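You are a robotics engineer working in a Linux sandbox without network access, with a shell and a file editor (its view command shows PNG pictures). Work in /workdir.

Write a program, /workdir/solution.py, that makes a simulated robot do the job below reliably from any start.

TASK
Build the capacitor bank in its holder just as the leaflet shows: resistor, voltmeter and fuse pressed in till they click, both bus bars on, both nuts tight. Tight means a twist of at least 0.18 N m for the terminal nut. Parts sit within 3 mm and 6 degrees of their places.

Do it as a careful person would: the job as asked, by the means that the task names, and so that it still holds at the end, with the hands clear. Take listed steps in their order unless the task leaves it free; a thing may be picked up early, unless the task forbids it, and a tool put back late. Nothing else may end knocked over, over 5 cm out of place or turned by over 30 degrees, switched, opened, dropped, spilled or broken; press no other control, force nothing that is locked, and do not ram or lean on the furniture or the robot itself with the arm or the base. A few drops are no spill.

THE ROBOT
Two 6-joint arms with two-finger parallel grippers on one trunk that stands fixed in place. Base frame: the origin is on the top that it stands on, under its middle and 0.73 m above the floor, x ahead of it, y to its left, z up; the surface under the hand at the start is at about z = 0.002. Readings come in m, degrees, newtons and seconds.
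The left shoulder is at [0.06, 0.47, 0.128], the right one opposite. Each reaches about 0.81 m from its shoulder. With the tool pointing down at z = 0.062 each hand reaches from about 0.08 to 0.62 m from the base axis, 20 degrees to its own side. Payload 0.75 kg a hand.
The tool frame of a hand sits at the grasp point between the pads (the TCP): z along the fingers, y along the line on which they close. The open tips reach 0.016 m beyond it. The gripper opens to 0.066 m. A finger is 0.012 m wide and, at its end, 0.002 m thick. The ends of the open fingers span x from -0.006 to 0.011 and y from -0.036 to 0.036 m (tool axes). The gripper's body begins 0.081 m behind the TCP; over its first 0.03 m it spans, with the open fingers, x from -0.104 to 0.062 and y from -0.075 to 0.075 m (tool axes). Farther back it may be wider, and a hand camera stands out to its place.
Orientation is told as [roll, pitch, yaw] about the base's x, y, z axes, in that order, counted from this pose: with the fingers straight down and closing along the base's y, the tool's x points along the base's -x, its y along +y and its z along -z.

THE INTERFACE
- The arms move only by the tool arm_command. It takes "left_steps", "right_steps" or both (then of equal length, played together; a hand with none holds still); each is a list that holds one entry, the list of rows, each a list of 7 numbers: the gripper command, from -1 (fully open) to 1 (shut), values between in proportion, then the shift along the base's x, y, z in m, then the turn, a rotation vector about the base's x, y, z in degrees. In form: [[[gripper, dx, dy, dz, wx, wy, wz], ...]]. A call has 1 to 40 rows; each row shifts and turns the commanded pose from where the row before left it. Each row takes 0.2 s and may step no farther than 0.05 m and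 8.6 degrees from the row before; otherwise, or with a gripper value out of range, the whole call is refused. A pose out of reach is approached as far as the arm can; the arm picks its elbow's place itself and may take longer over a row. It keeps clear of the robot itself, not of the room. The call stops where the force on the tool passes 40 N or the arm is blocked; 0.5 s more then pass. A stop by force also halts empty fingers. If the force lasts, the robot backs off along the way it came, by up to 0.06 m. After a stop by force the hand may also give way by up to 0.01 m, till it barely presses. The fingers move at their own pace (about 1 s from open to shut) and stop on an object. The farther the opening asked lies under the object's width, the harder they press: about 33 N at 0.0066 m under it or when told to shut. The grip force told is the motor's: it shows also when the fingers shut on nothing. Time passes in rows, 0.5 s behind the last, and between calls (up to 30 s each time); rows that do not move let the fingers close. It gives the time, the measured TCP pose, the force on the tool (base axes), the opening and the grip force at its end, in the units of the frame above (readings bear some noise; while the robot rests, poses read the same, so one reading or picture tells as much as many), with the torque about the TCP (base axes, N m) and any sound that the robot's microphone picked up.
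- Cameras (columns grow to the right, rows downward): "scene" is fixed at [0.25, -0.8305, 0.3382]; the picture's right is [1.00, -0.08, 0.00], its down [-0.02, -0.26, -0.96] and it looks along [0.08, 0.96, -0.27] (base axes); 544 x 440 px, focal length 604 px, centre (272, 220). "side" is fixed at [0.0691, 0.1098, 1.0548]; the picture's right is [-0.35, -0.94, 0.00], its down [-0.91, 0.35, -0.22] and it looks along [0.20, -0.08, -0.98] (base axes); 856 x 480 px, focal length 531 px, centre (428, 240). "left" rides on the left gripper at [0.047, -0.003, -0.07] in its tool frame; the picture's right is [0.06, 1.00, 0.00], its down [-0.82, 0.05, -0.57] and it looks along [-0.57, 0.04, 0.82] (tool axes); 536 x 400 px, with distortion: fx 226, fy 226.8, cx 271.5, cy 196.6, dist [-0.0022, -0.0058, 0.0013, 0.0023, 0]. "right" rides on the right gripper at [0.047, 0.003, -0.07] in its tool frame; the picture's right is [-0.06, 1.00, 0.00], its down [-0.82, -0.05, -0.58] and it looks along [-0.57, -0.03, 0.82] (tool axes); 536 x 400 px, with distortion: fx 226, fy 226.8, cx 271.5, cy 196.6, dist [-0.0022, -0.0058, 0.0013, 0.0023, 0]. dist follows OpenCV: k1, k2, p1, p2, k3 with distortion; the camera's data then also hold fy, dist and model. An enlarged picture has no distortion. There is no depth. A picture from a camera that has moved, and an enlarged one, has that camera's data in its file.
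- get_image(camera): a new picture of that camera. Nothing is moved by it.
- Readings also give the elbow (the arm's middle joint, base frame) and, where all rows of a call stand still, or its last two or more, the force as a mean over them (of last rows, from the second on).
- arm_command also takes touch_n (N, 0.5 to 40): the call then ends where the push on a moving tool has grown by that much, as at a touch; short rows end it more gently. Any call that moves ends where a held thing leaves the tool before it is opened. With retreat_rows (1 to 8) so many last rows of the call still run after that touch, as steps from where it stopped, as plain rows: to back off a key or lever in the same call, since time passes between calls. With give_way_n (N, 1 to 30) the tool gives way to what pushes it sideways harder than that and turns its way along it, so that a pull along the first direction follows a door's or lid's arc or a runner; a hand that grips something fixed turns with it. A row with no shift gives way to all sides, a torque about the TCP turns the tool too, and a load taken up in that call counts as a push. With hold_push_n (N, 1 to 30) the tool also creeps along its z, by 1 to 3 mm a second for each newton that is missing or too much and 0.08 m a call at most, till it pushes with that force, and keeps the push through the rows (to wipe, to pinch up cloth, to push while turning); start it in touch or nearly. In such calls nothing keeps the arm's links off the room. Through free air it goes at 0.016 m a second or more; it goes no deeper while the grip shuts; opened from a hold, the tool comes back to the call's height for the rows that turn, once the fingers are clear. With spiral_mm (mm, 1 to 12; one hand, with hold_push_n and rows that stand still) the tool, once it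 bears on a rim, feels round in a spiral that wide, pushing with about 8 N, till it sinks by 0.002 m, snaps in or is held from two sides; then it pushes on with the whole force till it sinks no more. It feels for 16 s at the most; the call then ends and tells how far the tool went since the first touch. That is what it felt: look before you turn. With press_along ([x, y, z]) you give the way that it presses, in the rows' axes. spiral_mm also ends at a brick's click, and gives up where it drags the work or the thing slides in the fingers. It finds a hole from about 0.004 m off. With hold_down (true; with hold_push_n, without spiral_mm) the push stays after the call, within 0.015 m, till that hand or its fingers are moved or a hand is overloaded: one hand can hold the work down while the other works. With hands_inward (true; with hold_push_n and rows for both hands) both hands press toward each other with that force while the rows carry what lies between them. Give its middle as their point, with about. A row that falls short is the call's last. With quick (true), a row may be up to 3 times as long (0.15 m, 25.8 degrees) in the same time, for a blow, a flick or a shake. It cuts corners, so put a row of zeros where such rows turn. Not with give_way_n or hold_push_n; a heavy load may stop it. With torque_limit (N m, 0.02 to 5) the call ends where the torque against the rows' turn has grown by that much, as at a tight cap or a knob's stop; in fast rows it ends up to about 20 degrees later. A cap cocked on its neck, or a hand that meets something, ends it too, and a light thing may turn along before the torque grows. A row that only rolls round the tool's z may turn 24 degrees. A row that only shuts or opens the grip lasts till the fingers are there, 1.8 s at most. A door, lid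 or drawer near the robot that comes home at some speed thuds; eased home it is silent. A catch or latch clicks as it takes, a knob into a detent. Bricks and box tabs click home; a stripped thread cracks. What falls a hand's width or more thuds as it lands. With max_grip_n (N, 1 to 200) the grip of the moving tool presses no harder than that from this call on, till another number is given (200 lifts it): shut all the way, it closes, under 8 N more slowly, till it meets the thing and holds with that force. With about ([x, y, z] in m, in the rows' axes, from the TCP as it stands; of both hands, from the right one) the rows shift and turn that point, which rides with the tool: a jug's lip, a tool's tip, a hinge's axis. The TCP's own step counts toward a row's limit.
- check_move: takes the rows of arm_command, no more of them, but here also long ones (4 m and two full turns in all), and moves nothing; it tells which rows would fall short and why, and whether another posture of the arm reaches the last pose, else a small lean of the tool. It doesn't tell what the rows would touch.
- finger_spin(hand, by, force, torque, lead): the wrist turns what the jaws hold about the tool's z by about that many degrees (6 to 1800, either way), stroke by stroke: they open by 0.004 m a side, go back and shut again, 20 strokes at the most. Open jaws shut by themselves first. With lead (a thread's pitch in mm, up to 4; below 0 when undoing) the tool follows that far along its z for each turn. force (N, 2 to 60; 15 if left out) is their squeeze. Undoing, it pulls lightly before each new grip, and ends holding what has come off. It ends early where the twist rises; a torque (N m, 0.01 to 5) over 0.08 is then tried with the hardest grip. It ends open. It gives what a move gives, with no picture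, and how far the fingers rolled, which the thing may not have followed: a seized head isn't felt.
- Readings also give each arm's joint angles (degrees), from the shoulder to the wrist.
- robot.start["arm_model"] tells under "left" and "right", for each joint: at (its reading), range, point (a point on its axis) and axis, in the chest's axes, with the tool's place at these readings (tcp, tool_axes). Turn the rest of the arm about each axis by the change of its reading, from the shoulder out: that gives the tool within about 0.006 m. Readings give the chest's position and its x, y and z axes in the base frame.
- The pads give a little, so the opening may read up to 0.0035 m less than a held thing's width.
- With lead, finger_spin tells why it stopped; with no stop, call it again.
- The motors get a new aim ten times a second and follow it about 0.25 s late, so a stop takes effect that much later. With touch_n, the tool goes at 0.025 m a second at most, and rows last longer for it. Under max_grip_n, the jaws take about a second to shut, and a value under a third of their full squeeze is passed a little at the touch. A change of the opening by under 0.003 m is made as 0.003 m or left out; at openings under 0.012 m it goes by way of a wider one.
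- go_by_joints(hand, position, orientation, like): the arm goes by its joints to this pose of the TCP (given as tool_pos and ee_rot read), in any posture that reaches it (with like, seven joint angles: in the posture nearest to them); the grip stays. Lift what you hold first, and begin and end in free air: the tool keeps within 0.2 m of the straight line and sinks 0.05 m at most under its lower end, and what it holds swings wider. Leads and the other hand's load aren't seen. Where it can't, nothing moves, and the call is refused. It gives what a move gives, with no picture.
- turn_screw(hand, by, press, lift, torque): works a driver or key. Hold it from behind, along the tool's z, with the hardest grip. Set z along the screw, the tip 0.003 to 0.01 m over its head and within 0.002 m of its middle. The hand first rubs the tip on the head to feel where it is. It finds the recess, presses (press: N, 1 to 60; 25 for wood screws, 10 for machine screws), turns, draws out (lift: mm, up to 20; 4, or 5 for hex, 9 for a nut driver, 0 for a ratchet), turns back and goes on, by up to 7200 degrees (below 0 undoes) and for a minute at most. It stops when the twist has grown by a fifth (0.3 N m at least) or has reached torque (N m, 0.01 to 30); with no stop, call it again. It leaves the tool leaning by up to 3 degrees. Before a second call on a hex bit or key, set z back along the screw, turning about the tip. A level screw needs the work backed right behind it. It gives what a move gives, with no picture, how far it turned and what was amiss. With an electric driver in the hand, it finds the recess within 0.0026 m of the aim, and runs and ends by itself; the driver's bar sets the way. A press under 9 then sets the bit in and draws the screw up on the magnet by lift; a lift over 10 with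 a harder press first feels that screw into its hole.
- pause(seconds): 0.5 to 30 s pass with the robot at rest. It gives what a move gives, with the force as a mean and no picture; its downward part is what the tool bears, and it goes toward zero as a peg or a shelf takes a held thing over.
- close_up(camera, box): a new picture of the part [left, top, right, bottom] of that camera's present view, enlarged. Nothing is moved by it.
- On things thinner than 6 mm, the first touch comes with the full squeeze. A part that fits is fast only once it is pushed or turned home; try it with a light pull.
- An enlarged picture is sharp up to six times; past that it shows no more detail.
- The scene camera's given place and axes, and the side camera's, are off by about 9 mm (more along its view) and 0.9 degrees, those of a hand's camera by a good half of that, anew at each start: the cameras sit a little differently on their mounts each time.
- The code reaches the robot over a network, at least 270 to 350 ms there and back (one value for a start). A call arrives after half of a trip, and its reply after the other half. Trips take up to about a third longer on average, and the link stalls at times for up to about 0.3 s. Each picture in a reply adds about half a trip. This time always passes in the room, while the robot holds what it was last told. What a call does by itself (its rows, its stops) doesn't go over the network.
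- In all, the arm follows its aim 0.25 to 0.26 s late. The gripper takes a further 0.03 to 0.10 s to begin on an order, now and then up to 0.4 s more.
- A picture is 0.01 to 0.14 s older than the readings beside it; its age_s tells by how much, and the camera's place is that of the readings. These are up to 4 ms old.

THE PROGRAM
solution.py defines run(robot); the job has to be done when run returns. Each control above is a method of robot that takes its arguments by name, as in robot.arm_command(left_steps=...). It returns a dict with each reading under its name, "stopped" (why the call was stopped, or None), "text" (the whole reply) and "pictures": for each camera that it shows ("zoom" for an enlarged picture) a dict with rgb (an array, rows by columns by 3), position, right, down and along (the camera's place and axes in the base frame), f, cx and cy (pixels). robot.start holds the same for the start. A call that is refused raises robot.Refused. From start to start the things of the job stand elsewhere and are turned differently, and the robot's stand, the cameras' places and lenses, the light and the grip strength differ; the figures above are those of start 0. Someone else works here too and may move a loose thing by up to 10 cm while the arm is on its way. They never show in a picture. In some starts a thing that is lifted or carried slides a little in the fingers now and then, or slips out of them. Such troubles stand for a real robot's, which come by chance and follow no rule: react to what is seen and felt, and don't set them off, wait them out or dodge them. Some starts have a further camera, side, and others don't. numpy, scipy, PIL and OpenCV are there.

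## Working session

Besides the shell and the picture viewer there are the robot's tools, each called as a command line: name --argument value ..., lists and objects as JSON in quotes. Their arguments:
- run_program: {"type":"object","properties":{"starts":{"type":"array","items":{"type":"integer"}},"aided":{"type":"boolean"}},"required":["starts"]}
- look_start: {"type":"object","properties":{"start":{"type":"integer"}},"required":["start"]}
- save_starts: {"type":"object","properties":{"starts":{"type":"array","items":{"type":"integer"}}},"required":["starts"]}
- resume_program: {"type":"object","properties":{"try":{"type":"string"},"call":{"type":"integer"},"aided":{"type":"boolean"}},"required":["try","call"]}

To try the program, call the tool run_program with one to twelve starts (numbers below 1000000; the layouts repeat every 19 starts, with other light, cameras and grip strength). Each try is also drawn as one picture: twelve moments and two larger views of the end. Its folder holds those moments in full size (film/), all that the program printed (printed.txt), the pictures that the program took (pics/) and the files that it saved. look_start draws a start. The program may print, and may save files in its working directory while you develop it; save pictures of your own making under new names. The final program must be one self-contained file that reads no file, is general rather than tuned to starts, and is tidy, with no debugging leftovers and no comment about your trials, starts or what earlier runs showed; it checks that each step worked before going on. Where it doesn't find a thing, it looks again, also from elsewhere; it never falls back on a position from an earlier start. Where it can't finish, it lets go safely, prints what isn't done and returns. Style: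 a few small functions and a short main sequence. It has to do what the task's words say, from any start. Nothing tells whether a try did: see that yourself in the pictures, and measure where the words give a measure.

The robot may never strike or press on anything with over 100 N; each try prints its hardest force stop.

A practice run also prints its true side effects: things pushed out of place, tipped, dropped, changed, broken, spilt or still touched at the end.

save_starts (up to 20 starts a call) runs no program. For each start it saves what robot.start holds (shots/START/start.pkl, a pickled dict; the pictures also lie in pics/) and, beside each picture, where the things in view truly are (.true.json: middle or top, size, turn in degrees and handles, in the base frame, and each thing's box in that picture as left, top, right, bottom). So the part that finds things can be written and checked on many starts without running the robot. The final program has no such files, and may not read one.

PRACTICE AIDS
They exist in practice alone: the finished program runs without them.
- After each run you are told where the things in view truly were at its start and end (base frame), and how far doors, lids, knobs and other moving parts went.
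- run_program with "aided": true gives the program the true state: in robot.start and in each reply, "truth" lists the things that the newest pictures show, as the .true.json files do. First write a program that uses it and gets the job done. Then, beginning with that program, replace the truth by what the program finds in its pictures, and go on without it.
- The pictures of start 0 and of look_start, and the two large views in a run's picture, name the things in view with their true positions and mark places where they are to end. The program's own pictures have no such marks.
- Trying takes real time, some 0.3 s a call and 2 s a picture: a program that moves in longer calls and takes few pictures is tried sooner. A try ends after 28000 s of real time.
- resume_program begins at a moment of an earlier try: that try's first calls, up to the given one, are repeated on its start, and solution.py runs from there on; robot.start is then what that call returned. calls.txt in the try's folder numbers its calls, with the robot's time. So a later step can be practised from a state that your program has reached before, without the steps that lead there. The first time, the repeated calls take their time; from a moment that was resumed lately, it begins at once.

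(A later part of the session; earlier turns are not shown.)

```bash
cd /workdir && cat dev/harness.py dev/stale.py dev/upto.py dev/core.py; cat dev/show.sh; cat dev/cams.py
```

```text
import pickle,time,glob,os,re,sys,traceback
np.set_printoptions(precision=1,suppress=True,linewidth=200)
LOG=open('log.txt','w',buffering=1)
def log(*a): print(f'[{SPY.n:3d} {SPY.t:6.1f}]',*a,file=LOG)
def six(T): t=twist(T); return np.r_[t[:3]*1000,t[3:]/DEG]
class Spy:
    def __init__(s): s.n=0; s.t=0; s.truth=[]; s.pic=0; s.known={}
    def bind(s,robot): s.robot=robot; s.start=robot.start; s.Refused=robot.Refused; s.t=robot.start['t']; s.truth=robot.start.get('truth',[]); s.watch(); return s
    def watch(s):
        for t in s.truth:
            if 'centre' in t and t['name'] not in('leaflet',):
                old=s.known.setdefault(t['name'],[]); c=np.array(t['centre']); key=(c,t['yaw'],t.get('tilt'))
                if not any(norm(o[0]-c)<.0025 and abs(wrapped(o[1]-t['yaw']))<6 for o in old):
                    old.append(key)
                    if s.t>105 and c[2]<.06 and not QUIET[0]: log('      TRUTH',t['name'],c*1000,t['yaw'],t.get('tilt'))
    def __getattr__(s,name):
        def call(**k):
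            r=getattr(s.robot,name)(**k); s.n+=1; s.t=r.get('t',s.t); s.last=r
            if r.get('truth'): s.truth=r['truth']; s.watch()
            extra=[l for l in r['text'].splitlines() if not re.match(r'\s*(t:|(left|right)_(tool_pos|ee_rot|contact_force|moment|grip_width|finger_force|joint angles|elbow|mean force)|chest|truth|.*joints allow a turn|.*stops so far)',l)]
            if name not in('close_up','get_image') and (r.get('stopped') or name!='arm_command' or len(extra)>0 or re.search('click|thud|sound|crack|heard',r['text'])): log('   *',name,r.get('stopped'),' / '.join(extra)[:600])
            return r
        return call
SPY=Spy()
def draw_fit(view,shape,T,others):
    img=view.rgb.copy(); e=outline(view,shape,T,list(others))
    if len(e[0]):
        off,st,px,n=find_edges(view,T,e,3)
        for p,s,o in zip(px,st,off): cv2.circle(img,tuple(p.round().astype(int).tolist()),1,(0,255,0) if s>0.5 and abs(o)<1.5 else (255,0,255),-1)
    return img
QUIET=[True]
def keep(view,shape,T,out,share,others,who,**more):
    name=next((k for k,v in SHAPES.items() if v is shape),'holder')
    os.makedirs('fits',exist_ok=True); f=f'fits/{SPY.n:03d}_{name[:5].replace(' ','_')}'
    while os.path.exists(f+'.pkl'): f+='x'
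    cv2.imwrite(f+'.jpg',draw_fit(view,shape,out,others)[:,:,::-1])
    v=view; pickle.dump(dict(f=v.f,c=v.centre,cam=v.camera,name=name,T=T,out=out,share=share,who=who,png=cv2.imencode('.png',v.rgb)[1],others=[(next((k for k,q in SHAPES.items() if q is sh),'holder' if sh is HOLDER else round(2000*sh.solids[0][1][:,1].__abs__().min()+1.5,1)),P) for sh,P in others],**more),open(f+'.pkl','wb'))
    log(f'  fit {who} {name} share {share:.2f} moved',six(inv(T)@out),'at',out[:3,3]*1000)
def caller():
    f=sys._getframe(2)
    while f.f_code.co_name in('settle','<listcomp>','<genexpr>','likeliest','identify'): f=f.f_back
    return f.f_code.co_name
_fit=fit
def fit(views,shape,T,spread,reach,others=()):
    out=_fit(views,shape,T,spread,reach,others)
    if not QUIET[0] and caller()=='place_seen': keep(views[0],shape,T,out[0],out[1],others,'place_seen')
    return out
_loc=locate
def locate(view,shape,T,plane,reach,degrees,spread,others):
    out=_loc(view,shape,T,plane,reach,degrees,spread,others); keep(view,shape,T,out[0],out[1],others,caller(),plane=plane,spread=spread); return out
_trim=Arm.trim
def trim(self,target,points):
    r=_trim(self,target,points); g=(carry(self.tool,points)-carry(target,points))*1000
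    lag=(carry(tool_at(self.shoulder,self.aim),points)-carry(tool_at(self.shoulder,self.read),points)).mean(0)*1000
    log('    trim miss',g.mean(0),f'max {norm(g[:,:2]).max():.1f} rot',six(self.tool@inv(target))[3:],'z',round(carry(self.tool,points)[:,2].min()*1000,1),'lag',lag,'F',np.array(self.reply[self.name+'_contact_force']),f'short {r*1000:.1f}'); return r
Arm.trim=trim
_so=Arm.set_opening
def set_opening(self,o):
    T=self.tool; _so(self,o); log(f'    opening {o*1000:.0f} -> {self.opening*1000:.1f} force',self.reply[self.name+'_finger_force'],'tool moved',six(inv(T)@self.tool))
Arm.set_opening=set_opening
def checkpoint(label,arms,bench,**more):
    st=dict(arms=[{k:v for k,v in a.__dict__.items() if k not in('robot','reply')} for a in arms],holder=bench.holder,parts=[(p.kind.name,{k:v for k,v in p.__dict__.items() if k!='kind'}) for p in bench.parts],n=SPY.n,more=more,lost=bench.lost,upset=bench.is_upset,mishaps=bench.mishaps)
    os.makedirs('ckpt',exist_ok=True); pickle.dump(st,open(f'ckpt/{SPY.n}.pkl','wb')); log('CHECKPOINT',label,'call',SPY.n)
def restore(robot):
    if robot.start['t']<5: return None
    path=open('/workdir/dev/resume.txt').read().split()[0]; st=pickle.load(open(path,'rb')); arms=[]
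    for d in st['arms']:
        a=Arm.__new__(Arm); a.__dict__.update(d); a.__dict__.setdefault('clicks',0); a.robot=robot; a.reply=robot.start; arms.append(a)
    b=Bench(arms,st['holder'])
    for name,d in st['parts']:
        p=Part(KINDS[name],None); p.__dict__.update(d); b.parts.append(p)
    b.lost=st.get('lost'); b.is_upset=st.get('upset',False); b.mishaps=st.get('mishaps',[])
    SPY.n=st['n']; return arms,b,st['more']
def lean(T): return round(np.degrees(np.arccos(min(1,-T[2,2])))*(1 if T[2,0]<0 else -1))
def describe(m): return f'{m.part.kind.name} cost {m.cost:.1f} {m.arm.name} lean {lean(m.part.pose@m.grasp)}>{lean(m.goal@m.grasp)} width {m.width*1000:.0f} from {m.part.middle*1000} to {m.goal[:3,3]*1000} place {m.place}'
def true_of(part):
    ts=[truth_part(t) for t in SPY.truth if NAMES.get(t['name'])==part.kind.name]
    if ts:
        t=min(ts,key=lambda t:norm(t.middle-part.middle)); return t.middle*1000,[(x['yaw'],x['tilt']) for x in SPY.truth if 'centre' in x and norm(np.array(x['centre'])-t.middle)<1e-4]
_ex=examine
def examine(bench,kind,T):
    p=_ex(bench,kind,T)
    log('EXAMINE',kind.name,carry(T,kind.middle)*1000,'->',*((p.middle*1000,round(heading(p.pose[:,2 if kind.name in('fuse','can') and abs(p.pose[2,2])<.5 else 0])),p.pose[2,:3],true_of(p)) if p else ['NO'])); return p
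_lk=likest
def likest(*a):
    r=_lk(*a)
    if sys._getframe(2).f_code.co_name!='glimpses': log('  likest',[round(float(m),3) for _,m in r[:6]])
    return r
_gl=glimpses
def glimpses(bench,kind,*a):
    r=_gl(bench,kind,*a); log('GLIMPSES',kind.name,' '.join(f'({T[0,3]:.2f},{T[1,3]:.2f})' for T in r)); return r
_hc=has_its_colour
def has_its_colour(*a):
    r=_hc(*a)
    if not r: log('  WRONG COLOUR')
    return r
_li=look_into
def look_into(bench,kind,goal):
    p=_li(bench,kind,goal); log('INTO',kind.name,*((six(inv(goal)@p.pose),'foot %.1f'%(1000*carry(inv(goal)@p.pose,kind.foot)[:,2].max()),true_of(p)) if p else ['NOT SEEN'])); return p
_fp2=find_parts; STALE=[False]
def find_parts(bench):
    _fp2(bench)
    if STALE[0]: return
    STALE[0]=True; rng=np.random.default_rng(int(abs(bench.holder[1,3])*1e7))
    early=[p for p in bench.parts if p.kind.name in('resistor','voltmeter','fuse')]
    def crowd(p):
        pts=carry(p.pose,p.kind.bounds)
        return min([norm(pts-q.middle).min() for q in early if q is not p]+[norm(pts-(x,y,0)).min()+.03 for x in(.15,.245) for y in(-.1,0,.1)])+rng.uniform(0,.03)
    for p in sorted([p for p in bench.parts if p.kind.name!='resistor'],key=crowd)[:3]:
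        for _ in range(300):
            a,r=rng.uniform(0,6.283),rng.uniform(.04,.1); T=pose((r*np.cos(a),r*np.sin(a),0))@p.pose; pts=carry(T,lattice(p.kind.middle-p.kind.size/2,p.kind.middle+p.kind.size/2,.01))
            if clearance(pts,bench.obstacles(p))>.008 and bench.is_own(pts).all() and pts[:,0].min()>.04:
                log('STALE',p.kind.name,p.middle*1000,'believed',carry(T,p.kind.middle)*1000); print('stale',p.kind.name); p.pose=T; break
_in2=install
def install(bench,kind):
    if list(KINDS).index(kind.name)>list(KINDS).index('can'): raise Trouble('the test ends here')
    _in2(bench,kind)
import glob,json,pickle,os,sys
def _src(pats):
    for p in pats:
        for f in sorted(glob.glob('/workdir/src/'+p)):
            exec(compile(open(f).read(),f,'exec'),globals())
_src(os.environ.get('SRC','s*_*.py').split())
np.set_printoptions(precision=2,suppress=True,linewidth=170)
def campose(p):
    T=np.eye(4); T[:3,:3]=Rotation.from_matrix(np.array([p['right'],p['down'],p['along']]).T).as_matrix(); T[:3,3]=p['position']; return T
def loadpic(path):
    if path.endswith('.png'): path=path[:-4]
    p={k:(np.array(v) if isinstance(v,list) else v) for k,v in json.load(open(path+'.json')).items()}
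    p['rgb']=cv2.imread(path+'.png')[:,:,::-1].copy()
    return undist(p)
def undist(p):
    if 'dist' in p:
        p=dict(p)
        K=np.array([[p['f'],0,p['cx']],[0,p['fy'],p['cy']],[0,0,1]]); K2=K.copy(); K2[1,1]=p['f']
        p['rgb']=cv2.undistort(p['rgb'],K,np.array(p.pop('dist')),None,K2)
    return p
def loadview(path):
    p=loadpic(path); return View(p,campose(p))
def draw(view,shape,T,others=(),img=None,k=2,reach=3):
    if img is None: img=cv2.resize(view.rgb,None,fx=k,fy=k,interpolation=cv2.INTER_CUBIC)
    e=outline(view,shape,T,list(others))
    if len(e[0]):
        off,st,px,n=find_edges(view,T,e,reach)
        for p,s,o in zip(px,st,off):
            cv2.circle(img,tuple(((p+0.5)*k-0.5).round().astype(int)),1,(0,255,0) if s>0.5 and abs(o)<1.5 else (255,0,255),-1 if k>1 else 1)
    return img
def save(name,rgb): cv2.imwrite('/workdir/pics/'+name,np.ascontiguousarray(rgb[:,:,::-1]))
def grid(ims,cols,name='a.png',w=None):
    if w: ims=[cv2.resize(i,(w,int(w*i.shape[0]/i.shape[1])),interpolation=cv2.INTER_AREA) for i in ims]
    H=max(i.shape[0] for i in ims); W=max(i.shape[1] for i in ims)
    ims=[np.pad(i,((0,H-i.shape[0]),(0,W-i.shape[1]),(0,0))) for i in ims]
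    while len(ims)%cols: ims.append(ims[0]*0)
    save(name,np.vstack([np.hstack(ims[k:k+cols]) for k in range(0,len(ims),cols)]))
def show6(T): t=twist(T); return np.r_[t[:3]*1000,t[3:]/DEG]
def loadckpt(path):
    st=pickle.load(open(path,'rb')); arms=[]
    for d in st['arms']:
        a=Arm.__new__(Arm); a.__dict__.update(d); arms.append(a)
    b=Bench(arms,st['holder'])
    for name,d in st['parts']:
        p=Part(KINDS[name],None); p.__dict__.update(d); b.parts.append(p)
    return b
#!/bin/bash
awk -v a=$2 -v b=$3 '{n=substr($0,2,index($0," ")>2?4:3)+0; if(n>=a&&n<=b)print}' /workdir/runs/$1/log.txt | grep -v 'stops so far' | sed -e 's/array//g; s/  */ /g' | cut -c1-${4:-170}; echo
import sys,glob,json,numpy as np,os
d=sys.argv[1]; lo,hi=(int(sys.argv[2]),int(sys.argv[3])) if len(sys.argv)>2 else (0,9999)
for f in sorted(glob.glob(d+'/pics/*_zoom.json'),key=lambda f:int(os.path.basename(f).split('_')[0])):
    n=int(os.path.basename(f).split('_')[0])
    if lo<=n<=hi:
        j=json.load(open(f)); p=np.array(j['position']); a=np.array(j['along']); 
        H,W=400,536
        ray=a+np.array(j['right'])*(W/2-j['cx'])/j['f']+np.array(j['down'])*(H/2-j['cy'])/j['f']
        g=p+ray*(0.015-p[2])/ray[2]
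        print(n,np.round(p,3),'f',round(j['f']),'looks at',np.round(g[:2],3))
```

```bash
cd /workdir && cut -c1-220 runs/039_start333/log.txt | grep -v "^  *call" | tail -80; ls runs/039_start333 runs/039_start333/ckpt
```

```text
[478 1142.0]   fit examine fuse share 0.23 moved [-0.1  0.3  0.4 -0.   0.4 -0. ] at [ 321.  -338.4   10.3]
[478 1142.0]   fit examine fuse share 0.29 moved [ 2.7  0.1 -0.8  0.1 -0.3  0. ] at [ 315.4 -305.1   10.1]
[478 1142.0]   fit examine fuse share 0.30 moved [ 4.1  1.   0.7 -1.7 -9.7 -0.1] at [ 349.1 -332.3   11. ]
[478 1142.0]   fit examine fuse share 0.30 moved [ 0.4  0.6 -0.5 -1.   3.2  0.1] at [ 348.2 -333.3   10.6]
[478 1142.0]   fit examine fuse share 0.30 moved [-0.1 -0.1  0.3 -0.1  0.   0. ] at [ 316.4 -335.2    9.9]
[478 1142.0]   likest [0.696, 0.451]
[478 1142.0]   fit examine fuse share 0.31 moved [ 0.9  0.2 -0.1 -0.8 -0.4  0.1] at [ 348.1 -333.4   10.8]
[478 1142.0] EXAMINE fuse [ 337.  -318.5   10. ] -> NO
[480 1149.3]   likest [0.382, 0.373, 0.365, 0.339, 0.336, 0.333]
[480 1149.3]   fit examine fuse share 0.31 moved [-5.1 -0.3  3.3 -0.4 15.   0. ] at [200.4  67.4   9.7]
[480 1149.3]   fit examine fuse share 0.16 moved [-3.9 -1.   0.2  0.3 -0.2 -0. ] at [207.8  68.1   9. ]
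[480 1149.3]   fit examine fuse share 0.31 moved [-0.  -1.   1.4 -0.  -0.4 -0. ] at [200.2  67.7   9. ]
[480 1149.3]   fit examine fuse share 0.16 moved [-0.6 -0.1 -0.8  0.1 -0.4  0. ] at [213.7  63.1   9.9]
[480 1149.3]   fit examine fuse share 0.29 moved [ 3.3 -0.4  3.8 -0.2 -0.9 -0. ] at [198.6  64.    9.6]
[480 1149.3]   fit examine fuse share 0.28 moved [  9.3  -0.4  -5.5   0.2 -16.2   0.1] at [198.7  72.5   9.6]
[480 1149.3]   likest [0.334, 0.144]
[480 1149.3]   fit examine fuse share 0.31 moved [ 0.1 -0.9  0.7 -0.1 -0.4 -0. ] at [200.1  67.7   8.8]
[480 1149.3] EXAMINE fuse [189.7  54.6  16.6] -> NO
[482 1153.9]   likest [0.434, 0.409, 0.406, 0.401, 0.38, 0.372]
[482 1153.9]   fit examine fuse share 0.51 moved [-10.2  -2.1  -1.8   0.   -1.8  -0. ] at [ 175.9 -108.     7.9]
[482 1153.9]   fit examine fuse share 0.31 moved [ 8.4  1.3  5.2  1.  13.4 -0.1] at [164.8 -94.5  11.3]
[482 1153.9]   fit examine fuse share 0.50 moved [-16.6  -2.8   2.6   0.1  13.5  -0. ] at [ 176.1 -108.1    7.2]
[482 1153.9]   fit examine fuse share 0.59 moved [ -3.9   0.8  -3.2  -1.7 -16.9  -0.1] at [ 174.7 -107.1   10.8]
[482 1153.9]   fit examine fuse share 0.34 moved [12.4  0.4  0.7  1.6  9.3 -0.1] at [172.4 -97.3  10.4]
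[482 1153.9]   fit examine fuse share 0.31 moved [11.5  1.5  7.3  0.9 -1.9  0. ] at [164.9 -94.5  11.5]
[482 1153.9]   likest [0.191, 0.126]
[482 1153.9]   fit examine fuse share 0.61 moved [ 0.   0.9  0.  -1.9 -0.3  0.1] at [ 174.6 -107.1   11.7]
[482 1153.9] EXAMINE fuse [ 161.  -103.7   10.8] -> NO
[484 1160.1]   likest [0.678, 0.675, 0.666, 0.655, 0.646, 0.599]
[484 1160.1]   fit examine fuse share 0.20 moved [-0.2 -1.   0.9 -0.4  0.2  0. ] at [ 341.8 -300.6    9. ]
[484 1160.1]   fit examine fuse share 0.24 moved [ 0.6 -0.9  1.  -0.6  0.  -0. ] at [ 346.6 -304.4    9.1]
[484 1160.1]   fit examine fuse share 0.25 moved [-0.9 -1.5  0.9 -0.5  0.1  0. ] at [ 336.3 -298.3    8.5]
[484 1160.1]   fit examine fuse share 0.26 moved [ 0.2 -2.2  1.2  1.1 -0.3  0. ] at [ 349.1 -307.8    7.8]
[484 1160.1]   fit examine fuse share 0.18 moved [-1.   0.3  0.2 -0.2 -0.3 -0. ] at [ 331.  -296.5   10.3]
[484 1160.1]   fit examine fuse share 0.24 moved [-9.  -0.1  3.7 -0.3 16.2  0. ] at [ 319.  -301.9    9.9]
[484 1160.1]   likest [0.678, 0.409]
[484 1160.1]   fit examine fuse share 0.22 moved [ 0.   0.1 -0.5 -0.5  0.1 -0. ] at [ 336.6 -298.8    8.6]
[484 1160.1] EXAMINE fuse [ 333.7 -303.3   18.8] -> NO
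[486 1165.1]   likest [0.481, 0.479, 0.455, 0.448, 0.419, 0.409]
[486 1165.1]   fit examine fuse share 0.57 moved [-4.4  1.5  9.4 -0.2 -7.  -0. ] at [ 173.6 -109.7   11.5]
[486 1165.1]   fit examine fuse share 0.55 moved [ -1.2   2.2   7.5  -0.1 -19.6  -0.2] at [ 174.4 -109.1   12.2]
[486 1165.1]   fit examine fuse share 0.29 moved [ -5.4  -0.3   5.6   0.  -19.3   0. ] at [ 176.3 -101.9    9.7]
[486 1165.1]   fit examine fuse share 0.40 moved [-4.6 -0.2 12.4  0.7  0.1 -0. ] at [ 171.4 -110.9    9.8]
[486 1165.1]   fit examine fuse share 0.24 moved [  1.9   0.    7.2   0.4 -19.7   0.1] at [ 174.9 -106.9   10. ]
[486 1165.1]   fit examine fuse share 0.24 moved [10.4 -1.1  2.1  0.8  3.2  0. ] at [ 163.3 -133.     8.9]
[486 1165.1]   likest [0.386, 0.384]
[486 1165.1]   fit examine fuse share 0.60 moved [-0.4  0.6  0.  -0.6  0.3 -0. ] at [ 173.8 -110.1   12.1]
[486 1165.1] EXAMINE fuse [ 174.3 -108.    16.8] -> NO
[489 1177.7]   likest [0.201, 0.179, 0.167, 0.158, 0.146, 0.144]
[489 1177.7]   fit examine fuse share 0.19 moved [ 17.4  -0.4  -2.9  -0.1 -20.5  -0. ] at [166.1 -23.1   9.6]
[489 1177.7]   fit examine fuse share 0.15 moved [ 3.3  0.3 -7.5  0.2  8.1 -0. ] at [145.4 -23.9  10.3]
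[489 1177.7]   fit examine fuse share 0.39 moved [ 11.5  -3.2  -5.5   0.5 -16.7   0. ] at [167.7 -24.7   6.8]
[489 1177.7]   fit examine fuse share 0.18 moved [ -5.7  -1.2   4.9   0.1 -19.6  -0. ] at [162.6 -55.1   8.8]
[489 1177.7]   fit examine fuse share 0.14 moved [ 8.4 -0.4 -5.4  0.3 -4.2 -0. ] at [145.  -24.7   9.6]
[489 1177.7]   fit examine fuse share 0.18 moved [-15.3  -0.9  -2.2   0.2  20.3  -0. ] at [186.6 -43.1   9.1]
[489 1177.7]   likest [-0.038, -0.174]
[489 1177.7]   fit examine fuse share 0.43 moved [ 0.9 -2.1  0.5  0.4 -0.8  0.1] at [167.6 -26.    4.7]
[489 1177.7] EXAMINE fuse [160.3 -55.9  16.5] -> NO
[492 1192.5]   likest [0.158, 0.158, 0.157, 0.152, 0.147, 0.146]
[492 1192.5]   fit examine fuse share 0.01 moved [-0.5 -0.2  0.   0.  -0.1 -0. ] at [ 593.5 -155.5    9.8]
[492 1192.5]   fit examine fuse share 0.00 moved [ 0.4  0.1 -0.  -0.   0.  -0. ] at [ 591.5 -158.7   10.1]
[492 1192.5]   fit examine fuse share 0.00 moved [ 0.1 -0.  -0.1  0.  -0.  -0. ] at [ 590.7 -163.1   10. ]
[492 1192.5]   fit examine fuse share 0.00 moved [-0.  0.  0. -0. -0.  0.] at [ 592.  -167.2   10. ]
[492 1192.5]   fit examine fuse share 0.01 moved [ 0.1  0.2  0.5 -0.   0.  -0. ] at [ 594.  -170.7   10.2]
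[492 1192.5]   fit examine fuse share 0.00 moved [-0.2  0.1  0.1 -0.  -0.   0. ] at [ 607.  -163.4    1.1]
[492 1192.5]   likest [0.182, -0.027]
[492 1192.5]   fit examine fuse share 0.01 moved [-0.8 -0.3  0.1  0.  -0.1 -0. ] at [ 593.7 -155.4    9.6]
[492 1192.5] EXAMINE fuse [ 597.7 -156.6   15.6] -> NO
[495 1205.1]   likest [0.455, 0.445, 0.437, 0.435, 0.434, 0.434]
[495 1205.1]   fit examine fuse share 0.25 moved [ -1.6   0.5 -10.   -0.2   0.3   0. ] at [208.1 200.7  10.5]
[495 1205.1]   fit examine fuse share 0.27 moved [ 0.  -1.1  0.  -0.3 -0.4 -0. ] at [221.2 201.5   8.9]
[495 1205.1]   fit examine fuse share 0.25 moved [-0.  -2.  -0.3  0.4 -0.4 -0. ] at [237.1 208.    8. ]
[495 1205.1]   fit examine fuse share 0.32 moved [-0.1 -1.9  5.9 -0.3 -1.3  0.1] at [229.6 198.9   8.1]
[495 1205.1]   fit examine fuse share 0.30 moved [  4.7   0.4 -10.6  -0.3 -16.7  -0.1] at [233.5 218.2  10.4]
[495 1205.1]   fit examine fuse share 0.26 moved [ 0.5  0.3  1.  -0.  -0.7  0. ] at [216.1 191.7  10.3]
[495 1205.1]   likest [0.255, 0.232]
[495 1205.1]   fit examine fuse share 0.36 moved [-0.1  0.4  0.7  0.   0.5 -0. ] at [244.7 170.7   7.8]
[495 1205.1] EXAMINE fuse [229.6 187.8  10.2] -> NO
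[495 1205.1] MISSING ['fuse']
[496 1209.5] END cpu 154 rss 786
runs/039_start333:
calls.txt
ckpt
film
film.png
fits
log.txt
pics
printed.txt
solution.py

runs/039_start333/ckpt:
103.pkl
129.pkl
155.pkl
185.pkl
217.pkl
243.pkl
366.pkl
42.pkl
```

```bash
cd /workdir && grep -v "fit examine\|likest\|trim miss\|GLIMPSES" runs/039_start333/log.txt | awk '{n=substr($0,2,3)+0; if(n>=180 && n<=420)print}' | sed -e 's/array//g; s/  */ /g' | cut -c1-200 | head -120; cat runs/039_start333/printed.txt | head -30
```

```text
[181 397.0] TRUTH bleed resistor [314. 145. 24.] -90.0 2
[182 398.5] * arm_command None heard: snap
[183 399.6] pushed True [0.1 0.4]
[184 401.1] opening 25 -> 24.9 force 0.0 tool moved [0. 0. 0. 0. 0. 0.]
[185 403.1] RESULT [0. 0. 0. 0. 0. 0.] (([314., 145., 22.]), [(-90.0, 2)]) goal [312.6 145. 21. ]
[185 403.1] CHECKPOINT voltmeter call 185
[185 403.1] MOVE voltmeter cost 1.2 right lean 11>10 width 26 from [454.9 -93.3 17. ] to [312.3 60. 10. ] place 0
[188 412.9] fit look_at voltmeter share 0.97 moved [-0.1 -0.6 -1. -0.2 0.9 0.3] at [455.5 -93.2 3.7]
[190 415.2] fit look_at voltmeter share 0.91 moved [-0.1 -0.1 -0.6 -0.3 0.1 -0. ] at [455.6 -93.2 3.2]
[197 425.6] opening 0 -> 24.9 force 29.9 tool moved [ 0. 0.3 0. -0.1 -0. 0. ]
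[198 427.5] TRUTH voltmeter [456. -95. 32.] 130.0 1
[199 427.5] fit check_hold voltmeter share 0.83 moved [-0.6 0.1 -0.6 -0.3 1.2 0.1] at [453.3 -96.5 19.8]
[199 427.5] held [-0.1 -0.2 -1.3 -0.3 -2. -0. ] 0.0249
[201 434.2] fit check_hold voltmeter share 0.82 moved [-0.6 -0.2 -1.4 -1.2 -0.3 -0.3] at [314.8 61.5 108.6]
[201 434.2] held [-0.7 -0.4 0.2 -1.1 -1.7 0.5] 0.0249
[202 437.5] TRUTH voltmeter [314. 61. 38.] -90.0 2
[203 438.6] TRUTH voltmeter [314. 59. 27.] -90.0 3
[204 438.6] fit check_hold voltmeter share 0.77 moved [ 0.6 -0.2 0.5 -1. -0.3 -0.6] at [311.9 58.2 14.6]
[204 438.6] held [-0.3 -0.3 -0.3 -0.9 -1.4 0.7] 0.0249
[205 438.6] fit place_seen holder share 0.90 moved [-0.1 0.1 -0.1 -0. -0. -0.1] at [370.3 59.9 9.9]
[208 443.6] TRUTH voltmeter [314. 61. 32.] -89.0 3
[210 446.3] TRUTH voltmeter [315. 62. 29.] -90.0 2
[213 450.6] TRUTH voltmeter [314. 61. 23.] -90.0 2
[214 452.1] * arm_command None heard: snap
[215 453.2] pushed True [ 0.7 -0.8]
[216 455.9] opening 36 -> 35.9 force 0.1 tool moved [ 0.2 -0.3 -0.1 -0. 0.1 -0.1]
[217 457.9] RESULT [0. 0. 0. 0. 0. 0.] (([314., 60., 22.]), [(-90.0, 0)]) goal [312.3 60. 22.3]
[217 457.9] CHECKPOINT fuse call 217
[217 457.9] MOVE fuse cost 9.6 right lean -11>-10 width 18 from [ 263.7 -259.3 14. ] to [146.4 -91.6 10. ] place None
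[219 471.3] fit look_at fuse share 0.98 moved [ 0.3 -2.2 1.1 1. -0.6 -0.1] at [ 264.5 -244.5 12. ]
[221 473.6] fit look_at fuse share 0.96 moved [-0.1 -0.2 -0.2 1. -0.1 -0.1] at [ 264.5 -244.3 11.9]
[226 481.8] TRUTH fuse cartridge [ 267. -260. 11.] -72.0 91
[226 481.8] opening 0 -> 16.6 force 30.4 tool moved [-0.8 0. 0.5 -0.2 -0.2 0.5]
[227 483.7] TRUTH fuse cartridge [ 264. -261. 32.] -42.0 91
[228 483.7] fit check_hold fuse share 0.73 moved [-0.2 -1.4 -0.3 0.4 0.4 0.2] at [ 261.4 -244.9 31.2]
[228 483.7] held [-0.1 -0.1 1.3 -0.1 1.3 -0.4] 0.0166
[230 488.0] fit check_hold fuse share 0.82 moved [-0.2 1.2 -0.4 -0.1 0.4 0.1] at [146.4 -91.3 117.1]
[230 488.0] held [ 0.5 -0. 0.2 -0. 1.3 -0.5] 0.0166
[231 491.4] TRUTH fuse cartridge [163. -99. 23.] 84.0 89
[233 493.9] TRUTH fuse cartridge [ 163. -101. 19.] 87.0 89
[234 495.4] TRUTH fuse cartridge [ 162. -101. 15.] 88.0 89
[235 496.6] TRUTH fuse cartridge [ 163. -100. 14.] 98.0 89
[236 498.1] TRUTH fuse cartridge [ 162. -101. 12.] 105.0 90
[237 499.6] TRUTH fuse cartridge [163. -99. 12.] -100.0 90
[238 501.0] TRUTH fuse cartridge [164. -99. 11.] -59.0 92
[239 502.3] TRUTH fuse cartridge [165. -99. 11.] -47.0 98
[240 503.3] pushed False [3.2 0.1]
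[241 504.8] TRUTH fuse cartridge [ 164. -100. 11.] -78.0 99
[241 504.8] opening 28 -> 27.5 force 0.0 tool moved [ 0. 0. -0. 0. 0. -0.1]
[243 506.9] fit look_at fuse share 0.50 moved [-1.7 1.2 1.4 1.4 0.2 -0.1] at [148.5 -91.5 11.4]
[243 506.9] TROUBLE Lost('the fuse is not where it was') hand [ 174.9 -111.1 64.8] opening 0.0275 truth (([ 164., -100., 11.]), [(-78.0, 99)])
[243 506.9] CHECKPOINT find call 243
[249 520.3] EXAMINE fuse [ 322.8 -312.7 17.9] -> NO
[251 525.1] EXAMINE fuse [150.1 -99.7 9.1] -> NO
[267 562.5] EXAMINE fuse [ 326.1 -315.8 16.6] -> NO
[269 570.1] EXAMINE fuse [252.4 77.7 9. ] -> NO
[271 573.8] EXAMINE fuse [263.7 192.4 16.6] -> NO
[273 577.7] EXAMINE fuse [253.8 60.2 16.3] -> NO
[275 584.4] EXAMINE fuse [ 123.6 -162.8 16.7] -> NO
[278 594.3] EXAMINE fuse [517.5 207.3 9.6] -> NO
[281 606.3] EXAMINE fuse [ 593.3 -142.9 7.5] -> NO
[283 612.5] EXAMINE fuse [ 154. -108.2 10.5] -> NO
[303 659.9] EXAMINE fuse [ 332.1 -317.2 18.7] -> NO
[306 669.0] EXAMINE fuse [252.3 78.7 9.6] -> NO
[308 673.6] EXAMINE fuse [249.1 93.7 15.9] -> NO
[311 685.2] EXAMINE fuse [ 594.6 -125.9 8.7] -> NO
[313 690.1] EXAMINE fuse [ 432. -268.8 9.4] -> NO
[315 694.8] EXAMINE fuse [ 471.4 -268.8 9.7] -> NO
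[317 701.1] EXAMINE fuse [604.7 -95.8 13.7] -> NO
[319 706.2] WRONG COLOUR
[319 706.2] EXAMINE fuse [ 260.4 -320.4 16.8] -> NO
[347 776.2] EXAMINE fuse [253.6 78.7 10. ] -> NO
[349 781.4] EXAMINE fuse [ 327.5 -317.7 10.2] -> NO
[351 787.9] EXAMINE fuse [ 160.3 -102. 10.5] -> NO
[353 792.5] EXAMINE fuse [ 174.5 -107.8 16.8] -> NO
[355 797.1] EXAMINE fuse [161.1 -55.2 17. ] -> NO
[357 803.1] EXAMINE fuse [ 591.7 -158.6 8.4] -> NO
[360 815.7] EXAMINE fuse [230.4 187. 9.1] -> NO
[363 827.4] EXAMINE fuse [601.6 -74. 10.1] -> NO
[366 841.0] EXAMINE fuse [ 260.6 -321.6 16.2] -> NO
[366 841.0] MISSING ['fuse']
[366 841.0] CHECKPOINT find call 366
[382 878.3] EXAMINE fuse [ 326.4 -315.8 16.7] -> NO
[384 884.3] EXAMINE fuse [252.9 78.2 9.1] -> NO
[387 894.7] EXAMINE fuse [263.2 192.3 17. ] -> NO
[389 899.6] EXAMINE fuse [252. 61.1 16.4] -> NO
[392 912.2] EXAMINE fuse [591.6 -65.6 8.6] -> NO
[395 922.9] EXAMINE fuse [517.2 213.4 9.4] -> NO
[398 933.3] EXAMINE fuse [ 123.7 -162.6 16.6] -> NO
[400 938.9] EXAMINE fuse [ 593.8 -142.3 7.3] -> NO
[402 946.5] EXAMINE fuse [ 430.5 -265.1 9.5] -> NO
[404 952.0] EXAMINE fuse [ 154.1 -107.2 11.1] -> NO
stale red bar
stale black bar
stale can
trying again: the fuse is not where it was
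Stopped, as no fuse is found within reach. Not fitted: fuse, can, can, can, can, black bar, red bar, nut, nut
```

```bash
cd /workdir && grep -v "fit examine\|likest\|trim miss\|GLIMPSES" runs/039_start334/log.txt | awk '{n=substr($0,2,3)+0; if(n>=150 && n<=420)print}' | sed -e 's/array//g; s/  */ /g' | cut -c1-200 | head -120; cat runs/039_start334/printed.txt | head -30; ls runs/039_start334/ckpt
```

```text
[150 360.8] TRUTH bleed resistor [315. 44. 32.] -90.0 3
[153 364.6] TRUTH bleed resistor [314. 45. 28.] -90.0 2
[158 371.9] TRUTH bleed resistor [314. 45. 21.] -90.0 1
[158 371.9] * arm_command None heard: snap
[159 373.1] pushed True [ 0.3 -0.3]
[160 374.5] opening 25 -> 24.7 force 0.1 tool moved [-0.1 0.1 -0.1 0. -0. 0. ]
[161 376.6] RESULT [0. 0. 0. 0. 0. 0.] (([314., 45., 21.]), [(-90.0, 1)]) goal [314.8 41.5 21. ]
[161 376.6] CHECKPOINT voltmeter call 161
[161 376.6] MOVE voltmeter cost 0.3 right lean 0>0 width 26 from [ 369.8 -255.6 15.1] to [314.2 -43.5 10. ] place 0
[164 385.2] fit look_at voltmeter share 1.00 moved [-0. 0.2 -0.4 -0.6 0.3 0. ] at [ 369.9 -255.7 2.4]
[166 387.5] fit look_at voltmeter share 1.00 moved [ 0.2 -0.2 -0.3 -0.7 0.3 0.1] at [ 369.7 -255.7 2.1]
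[171 395.8] opening 0 -> 24.7 force 33.1 tool moved [ 0.8 0.1 1.3 -0. -0.1 -0.1]
[172 397.7] TRUTH voltmeter [ 368. -253. 34.] -125.0 1
[173 397.7] fit check_hold voltmeter share 1.00 moved [-0. -0.1 -0.5 -0.2 0.1 0.2] at [ 366.2 -257.9 21.6]
[173 397.7] held [-0.3 0. 0.2 -0.2 -0.2 -0.2] 0.0247
[175 401.9] fit check_hold voltmeter share 0.98 moved [-0.2 0. -0.5 0.1 -0. 0.1] at [316.7 -40.9 106.4]
[175 401.9] held [-0.5 -0. 0.7 0.1 -0.2 -0.1] 0.0247
[176 405.0] TRUTH voltmeter [313. -38. 42.] -90.0 2
[178 406.0] fit check_hold voltmeter share 0.91 moved [ 0.2 -0.2 0.1 -0.5 -0.3 0. ] at [313.1 -42.3 29.2]
[178 406.0] held [-0.5 -0.1 0.6 -0.5 0.1 -0. ] 0.0247
[179 406.0] fit place_seen holder share 0.78 moved [-0.3 0.1 0.5 -0.2 0. 0.1] at [372.2 -43.6 10.5]
[180 408.9] TRUTH voltmeter [314. -39. 39.] -90.0 2
[181 410.3] TRUTH voltmeter [314. -40. 33.] -90.0 2
[183 413.1] TRUTH voltmeter [314. -39. 28.] -90.0 2
[185 416.0] TRUTH voltmeter [314. -39. 23.] -90.0 1
[187 419.0] * arm_command None heard: snap
[188 420.1] pushed True [ 0.4 -0.2]
[189 421.6] opening 36 -> 35.8 force 0.1 tool moved [ 0.3 -0.2 -0. 0.1 0.1 0. ]
[190 423.7] RESULT [0. 0. 0. 0. 0. 0.] (([314., -40., 22.]), [(-90.0, 0)]) goal [314.2 -43.5 22.3]
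[190 423.7] CHECKPOINT fuse call 190
[190 423.7] MOVE fuse cost 7.9 right lean -30>60 width 18 from [ 263.4 -218.2 12.3] to [ 150. -100. 1.] place None
[192 431.0] fit look_at fuse share 0.00 moved [ 0. 0. -0. 0. 0. 0.] at [ 257.3 -233. 12.4]
[192 431.0] TROUBLE Lost('the fuse is not where it was') hand [ 283. -170.2 122.8] opening 0.0329 truth (([ 247., -160., 11.]), [(67.0, 90)])
[192 431.0] CHECKPOINT find call 192
[198 444.4] EXAMINE fuse [ 245.9 -161.6 9.8] -> [ 246.6 -161.8 13.7] 67 [-0. 1. -0.] (([ 247., -160., 11.]), [(67.0, 90)])
[198 444.4] MISSING []
[198 444.4] CHECKPOINT fuse call 198
[198 444.4] MOVE fuse cost 7.7 right lean -31>60 width 18 from [ 246.6 -161.8 13.7] to [ 150. -100. 1.] place None
[200 454.3] fit look_at fuse share 0.78 moved [-1. -0.3 -0.9 0.8 0.3 -0.1] at [ 240.9 -177.7 13.6]
[202 456.7] fit look_at fuse share 0.80 moved [ 0.5 -0.7 -0. 0.8 -0. 0.1] at [ 240.4 -177.6 12.9]
[208 466.1] TRUTH fuse cartridge [ 247. -160. 11.] 166.0 90
[208 466.1] opening 0 -> 16.6 force 33.6 tool moved [-0. 0.2 1.3 -0. -0. -0.1]
[209 468.0] TRUTH fuse cartridge [ 246. -163. 32.] 102.0 90
[210 468.0] fit check_hold fuse share 1.00 moved [ 0.2 -1.2 -1. 0.6 -0.7 0.2] at [ 238.5 -181.4 32.5]
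[210 468.0] held [ 0.1 -0.2 -0.5 -0.5 0.4 0.5] 0.0166
[212 474.8] fit check_hold fuse share 0.95 moved [ 0.1 0.3 -0.1 0.5 -0.4 0.1] at [153.1 -98.4 107.5]
[212 474.8] held [ 0.1 -0.1 -0.5 -0.3 0.9 0.3] 0.0166
[213 478.3] TRUTH fuse cartridge [149. -97. 44.] -1.0 1
[218 484.8] TRUTH fuse cartridge [150. -94. 44.] -2.0 1
[218 484.8] TROUBLE Trouble("something is in the hand's way") hand [160.3 -97.3 56.5] opening 0.0166 truth (([150., -94., 44.]), [(-2.0, 1)])
[221 494.4] TRUTH fuse cartridge [ 249. -156. 43.] 101.0 96
[223 496.9] TRUTH fuse cartridge [ 248. -157. 39.] 101.0 96
[225 499.8] TRUTH fuse cartridge [ 248. -157. 33.] 105.0 95
[227 502.8] TRUTH fuse cartridge [ 248. -158. 27.] 108.0 95
[229 505.7] TRUTH fuse cartridge [ 248. -157. 21.] 115.0 94
[230 507.2] TRUTH fuse cartridge [ 248. -157. 18.] 117.0 94
[231 508.6] TRUTH fuse cartridge [ 248. -158. 15.] 120.0 93
[233 511.6] TRUTH fuse cartridge [ 248. -158. 11.] 144.0 91
[234 513.1] TRUTH fuse cartridge [ 248. -157. 11.] 153.0 90
[236 515.7] pushed False [ 0.9 -1. ]
[237 517.2] TRUTH fuse cartridge [ 249. -157. 11.] -22.0 90
[237 517.2] opening 28 -> 28.3 force 0.1 tool moved [ 0. 0.1 -0. 0.2 0. 0.2]
[238 519.3] CHECKPOINT find call 238
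[244 531.5] EXAMINE fuse [ 248.5 -160. 10.5] -> [ 249. -159.5 13.6] 67 [-0. 1. -0.] (([ 249., -157., 11.]), [(-22.0, 90)])
[246 537.0] EXAMINE fuse [ 249. -159.5 13.6] -> [ 249.7 -160.2 13.8] 67 [ 0. 1. -0.] (([ 249., -157., 11.]), [(-22.0, 90)])
[246 537.0] MISSING []
[246 537.0] CHECKPOINT fuse call 246
[246 537.0] MOVE fuse cost 8.4 right lean -31>60 width 18 from [ 249.7 -160.2 13.8] to [180. -30. 1.] place None
[248 547.2] fit look_at fuse share 0.79 moved [ 0.2 -0. -0.5 0.8 0.4 -0.1] at [ 243. -175.2 13.9]
[250 549.5] fit look_at fuse share 0.81 moved [ 0.3 -1. -0.3 0.8 -0.1 0.2] at [ 242.6 -175.4 12.9]
[256 559.2] opening 0 -> 16.3 force 33.0 tool moved [-0.1 0. 0.3 -0.2 -0. -0.1]
[257 561.0] TRUTH fuse cartridge [ 248. -159. 33.] -9.0 91
[258 561.0] fit check_hold fuse share 1.00 moved [-0.1 -1.4 -0.7 0.7 -0.2 0.2] at [ 241.1 -177.6 34.4]
[258 561.0] held [ 0.5 -0.2 1.8 -0.2 1.2 0.1] 0.0163
[260 567.9] fit check_hold fuse share 0.93 moved [-0.2 0.4 -0.1 0.6 -0.2 0.1] at [181.2 -30.1 107. ]
[260 567.9] held [ 0.6 -0.3 1.7 -0.2 1.8 0.1] 0.0163
[261 571.7] TRUTH fuse cartridge [179. -24. 24.] -55.0 1
[263 574.6] TRUTH fuse cartridge [180. -25. 21.] -56.0 1
[267 580.4] pushed False [1.1 4.7]
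[268 581.9] opening 28 -> 28.3 force 0.0 tool moved [-0.8 0.2 -0.2 -0.2 -0.1 -0. ]
[270 583.9] fit look_at fuse share 0.84 moved [0.1 1.5 0.1 1.5 0.2 0.5] at [180.9 -30.3 5.7]
[272 588.4] EXAMINE fuse [180.7 -30. 21.7] -> NO
[272 588.4] RESULT [-0.7 0.7 4.7 1.5 0.2 0.3] (([179., -25., 21.]), [(-58.0, 1)]) goal [180. -30. 17.]
[272 588.4] CHECKPOINT find call 272
[278 603.7] EXAMINE fuse [196.1 6.7 9.5] -> NO
[280 607.7] EXAMINE fuse [176.9 -37. 10.1] -> NO
[282 611.5] EXAMINE fuse [151.9 -95.6 10.3] -> NO
[298 648.5] EXAMINE fuse [199.8 23.2 17.3] -> NO
[300 655.1] EXAMINE fuse [ 327.7 -410.4 16.1] -> NO
[302 662.1] EXAMINE fuse [179.7 -28.4 10.7] -> NO
[304 666.4] EXAMINE fuse [ 114.7 -177.3 9.8] -> NO
[306 671.8] EXAMINE fuse [ 519.3 -170.3 10.7] -> NO
[308 677.4] EXAMINE fuse [ 125.2 -143.3 11.4] -> NO
[310 686.8] TRUTH launcher base [260. 580. 38.] -90.0 0
[311 686.8] EXAMINE fuse [352.3 293.6 9.5] -> NO
[330 729.0] EXAMINE fuse [ 336.1 -415.7 10.1] -> NO
[332 736.0] EXAMINE fuse [ 517. -167.1 9.6] -> NO
[334 742.4] EXAMINE fuse [194. 5.9 10.1] -> NO
[337 752.8] EXAMINE fuse [197.1 30.5 18.3] -> NO
[339 757.6] EXAMINE fuse [ 116.7 -175. 9.5] -> NO
[341 762.0] EXAMINE fuse [182.1 -21.6 10.5] -> NO
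[343 766.2] EXAMINE fuse [ 135.9 -129. 9.4] -> NO
[345 774.2] EXAMINE fuse [175.2 -41.6 9.3] -> NO
[347 779.6] EXAMINE fuse [152.8 -85.6 8.8] -> NO
[374 841.8] EXAMINE fuse [181.7 -16.9 11. ] -> NO
[377 855.6] EXAMINE fuse [197.9 10.9 10.1] -> NO
[380 866.8] EXAMINE fuse [ 117.1 -167.1 7.9] -> NO
[382 871.7] EXAMINE fuse [176.5 -40.7 7.8] -> NO
[384 876.3] EXAMINE fuse [ 117.3 -183. 10.6] -> NO
[386 880.7] EXAMINE fuse [168.5 -65.4 11.7] -> NO
[388 887.8] EXAMINE fuse [152.8 -89.6 16.4] -> NO
[390 893.2] EXAMINE fuse [ 519. -160.2 11.2] -> NO
[392 899.9] EXAMINE fuse [ 144.9 -126.4 9.7] -> NO
[395 910.1] EXAMINE fuse [198. 25.4 17.5] -> NO
[395 910.1] MISSING ['fuse']
[395 910.1] CHECKPOINT find call 395
[410 943.0] EXAMINE fuse [ 327.5 -410.7 16.3] -> NO
[413 953.1] EXAMINE fuse [199.7 23.6 17.1] -> NO
[415 957.3] EXAMINE fuse [179.8 -29. 11.1] -> NO
[418 969.8] EXAMINE fuse [ 519. -167.8 11.5] -> NO
stale black bar
stale red bar
stale fuse
trying again: the fuse is not where it was
trying again: something is in the hand's way
Stopped, as no fuse is found within reach. Not fitted: fuse, can, can, can, can, black bar, red bar, nut, nut
101.pkl
126.pkl
161.pkl
190.pkl
192.pkl
198.pkl
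238.pkl
246.pkl
272.pkl
395.pkl
42.pkl
```

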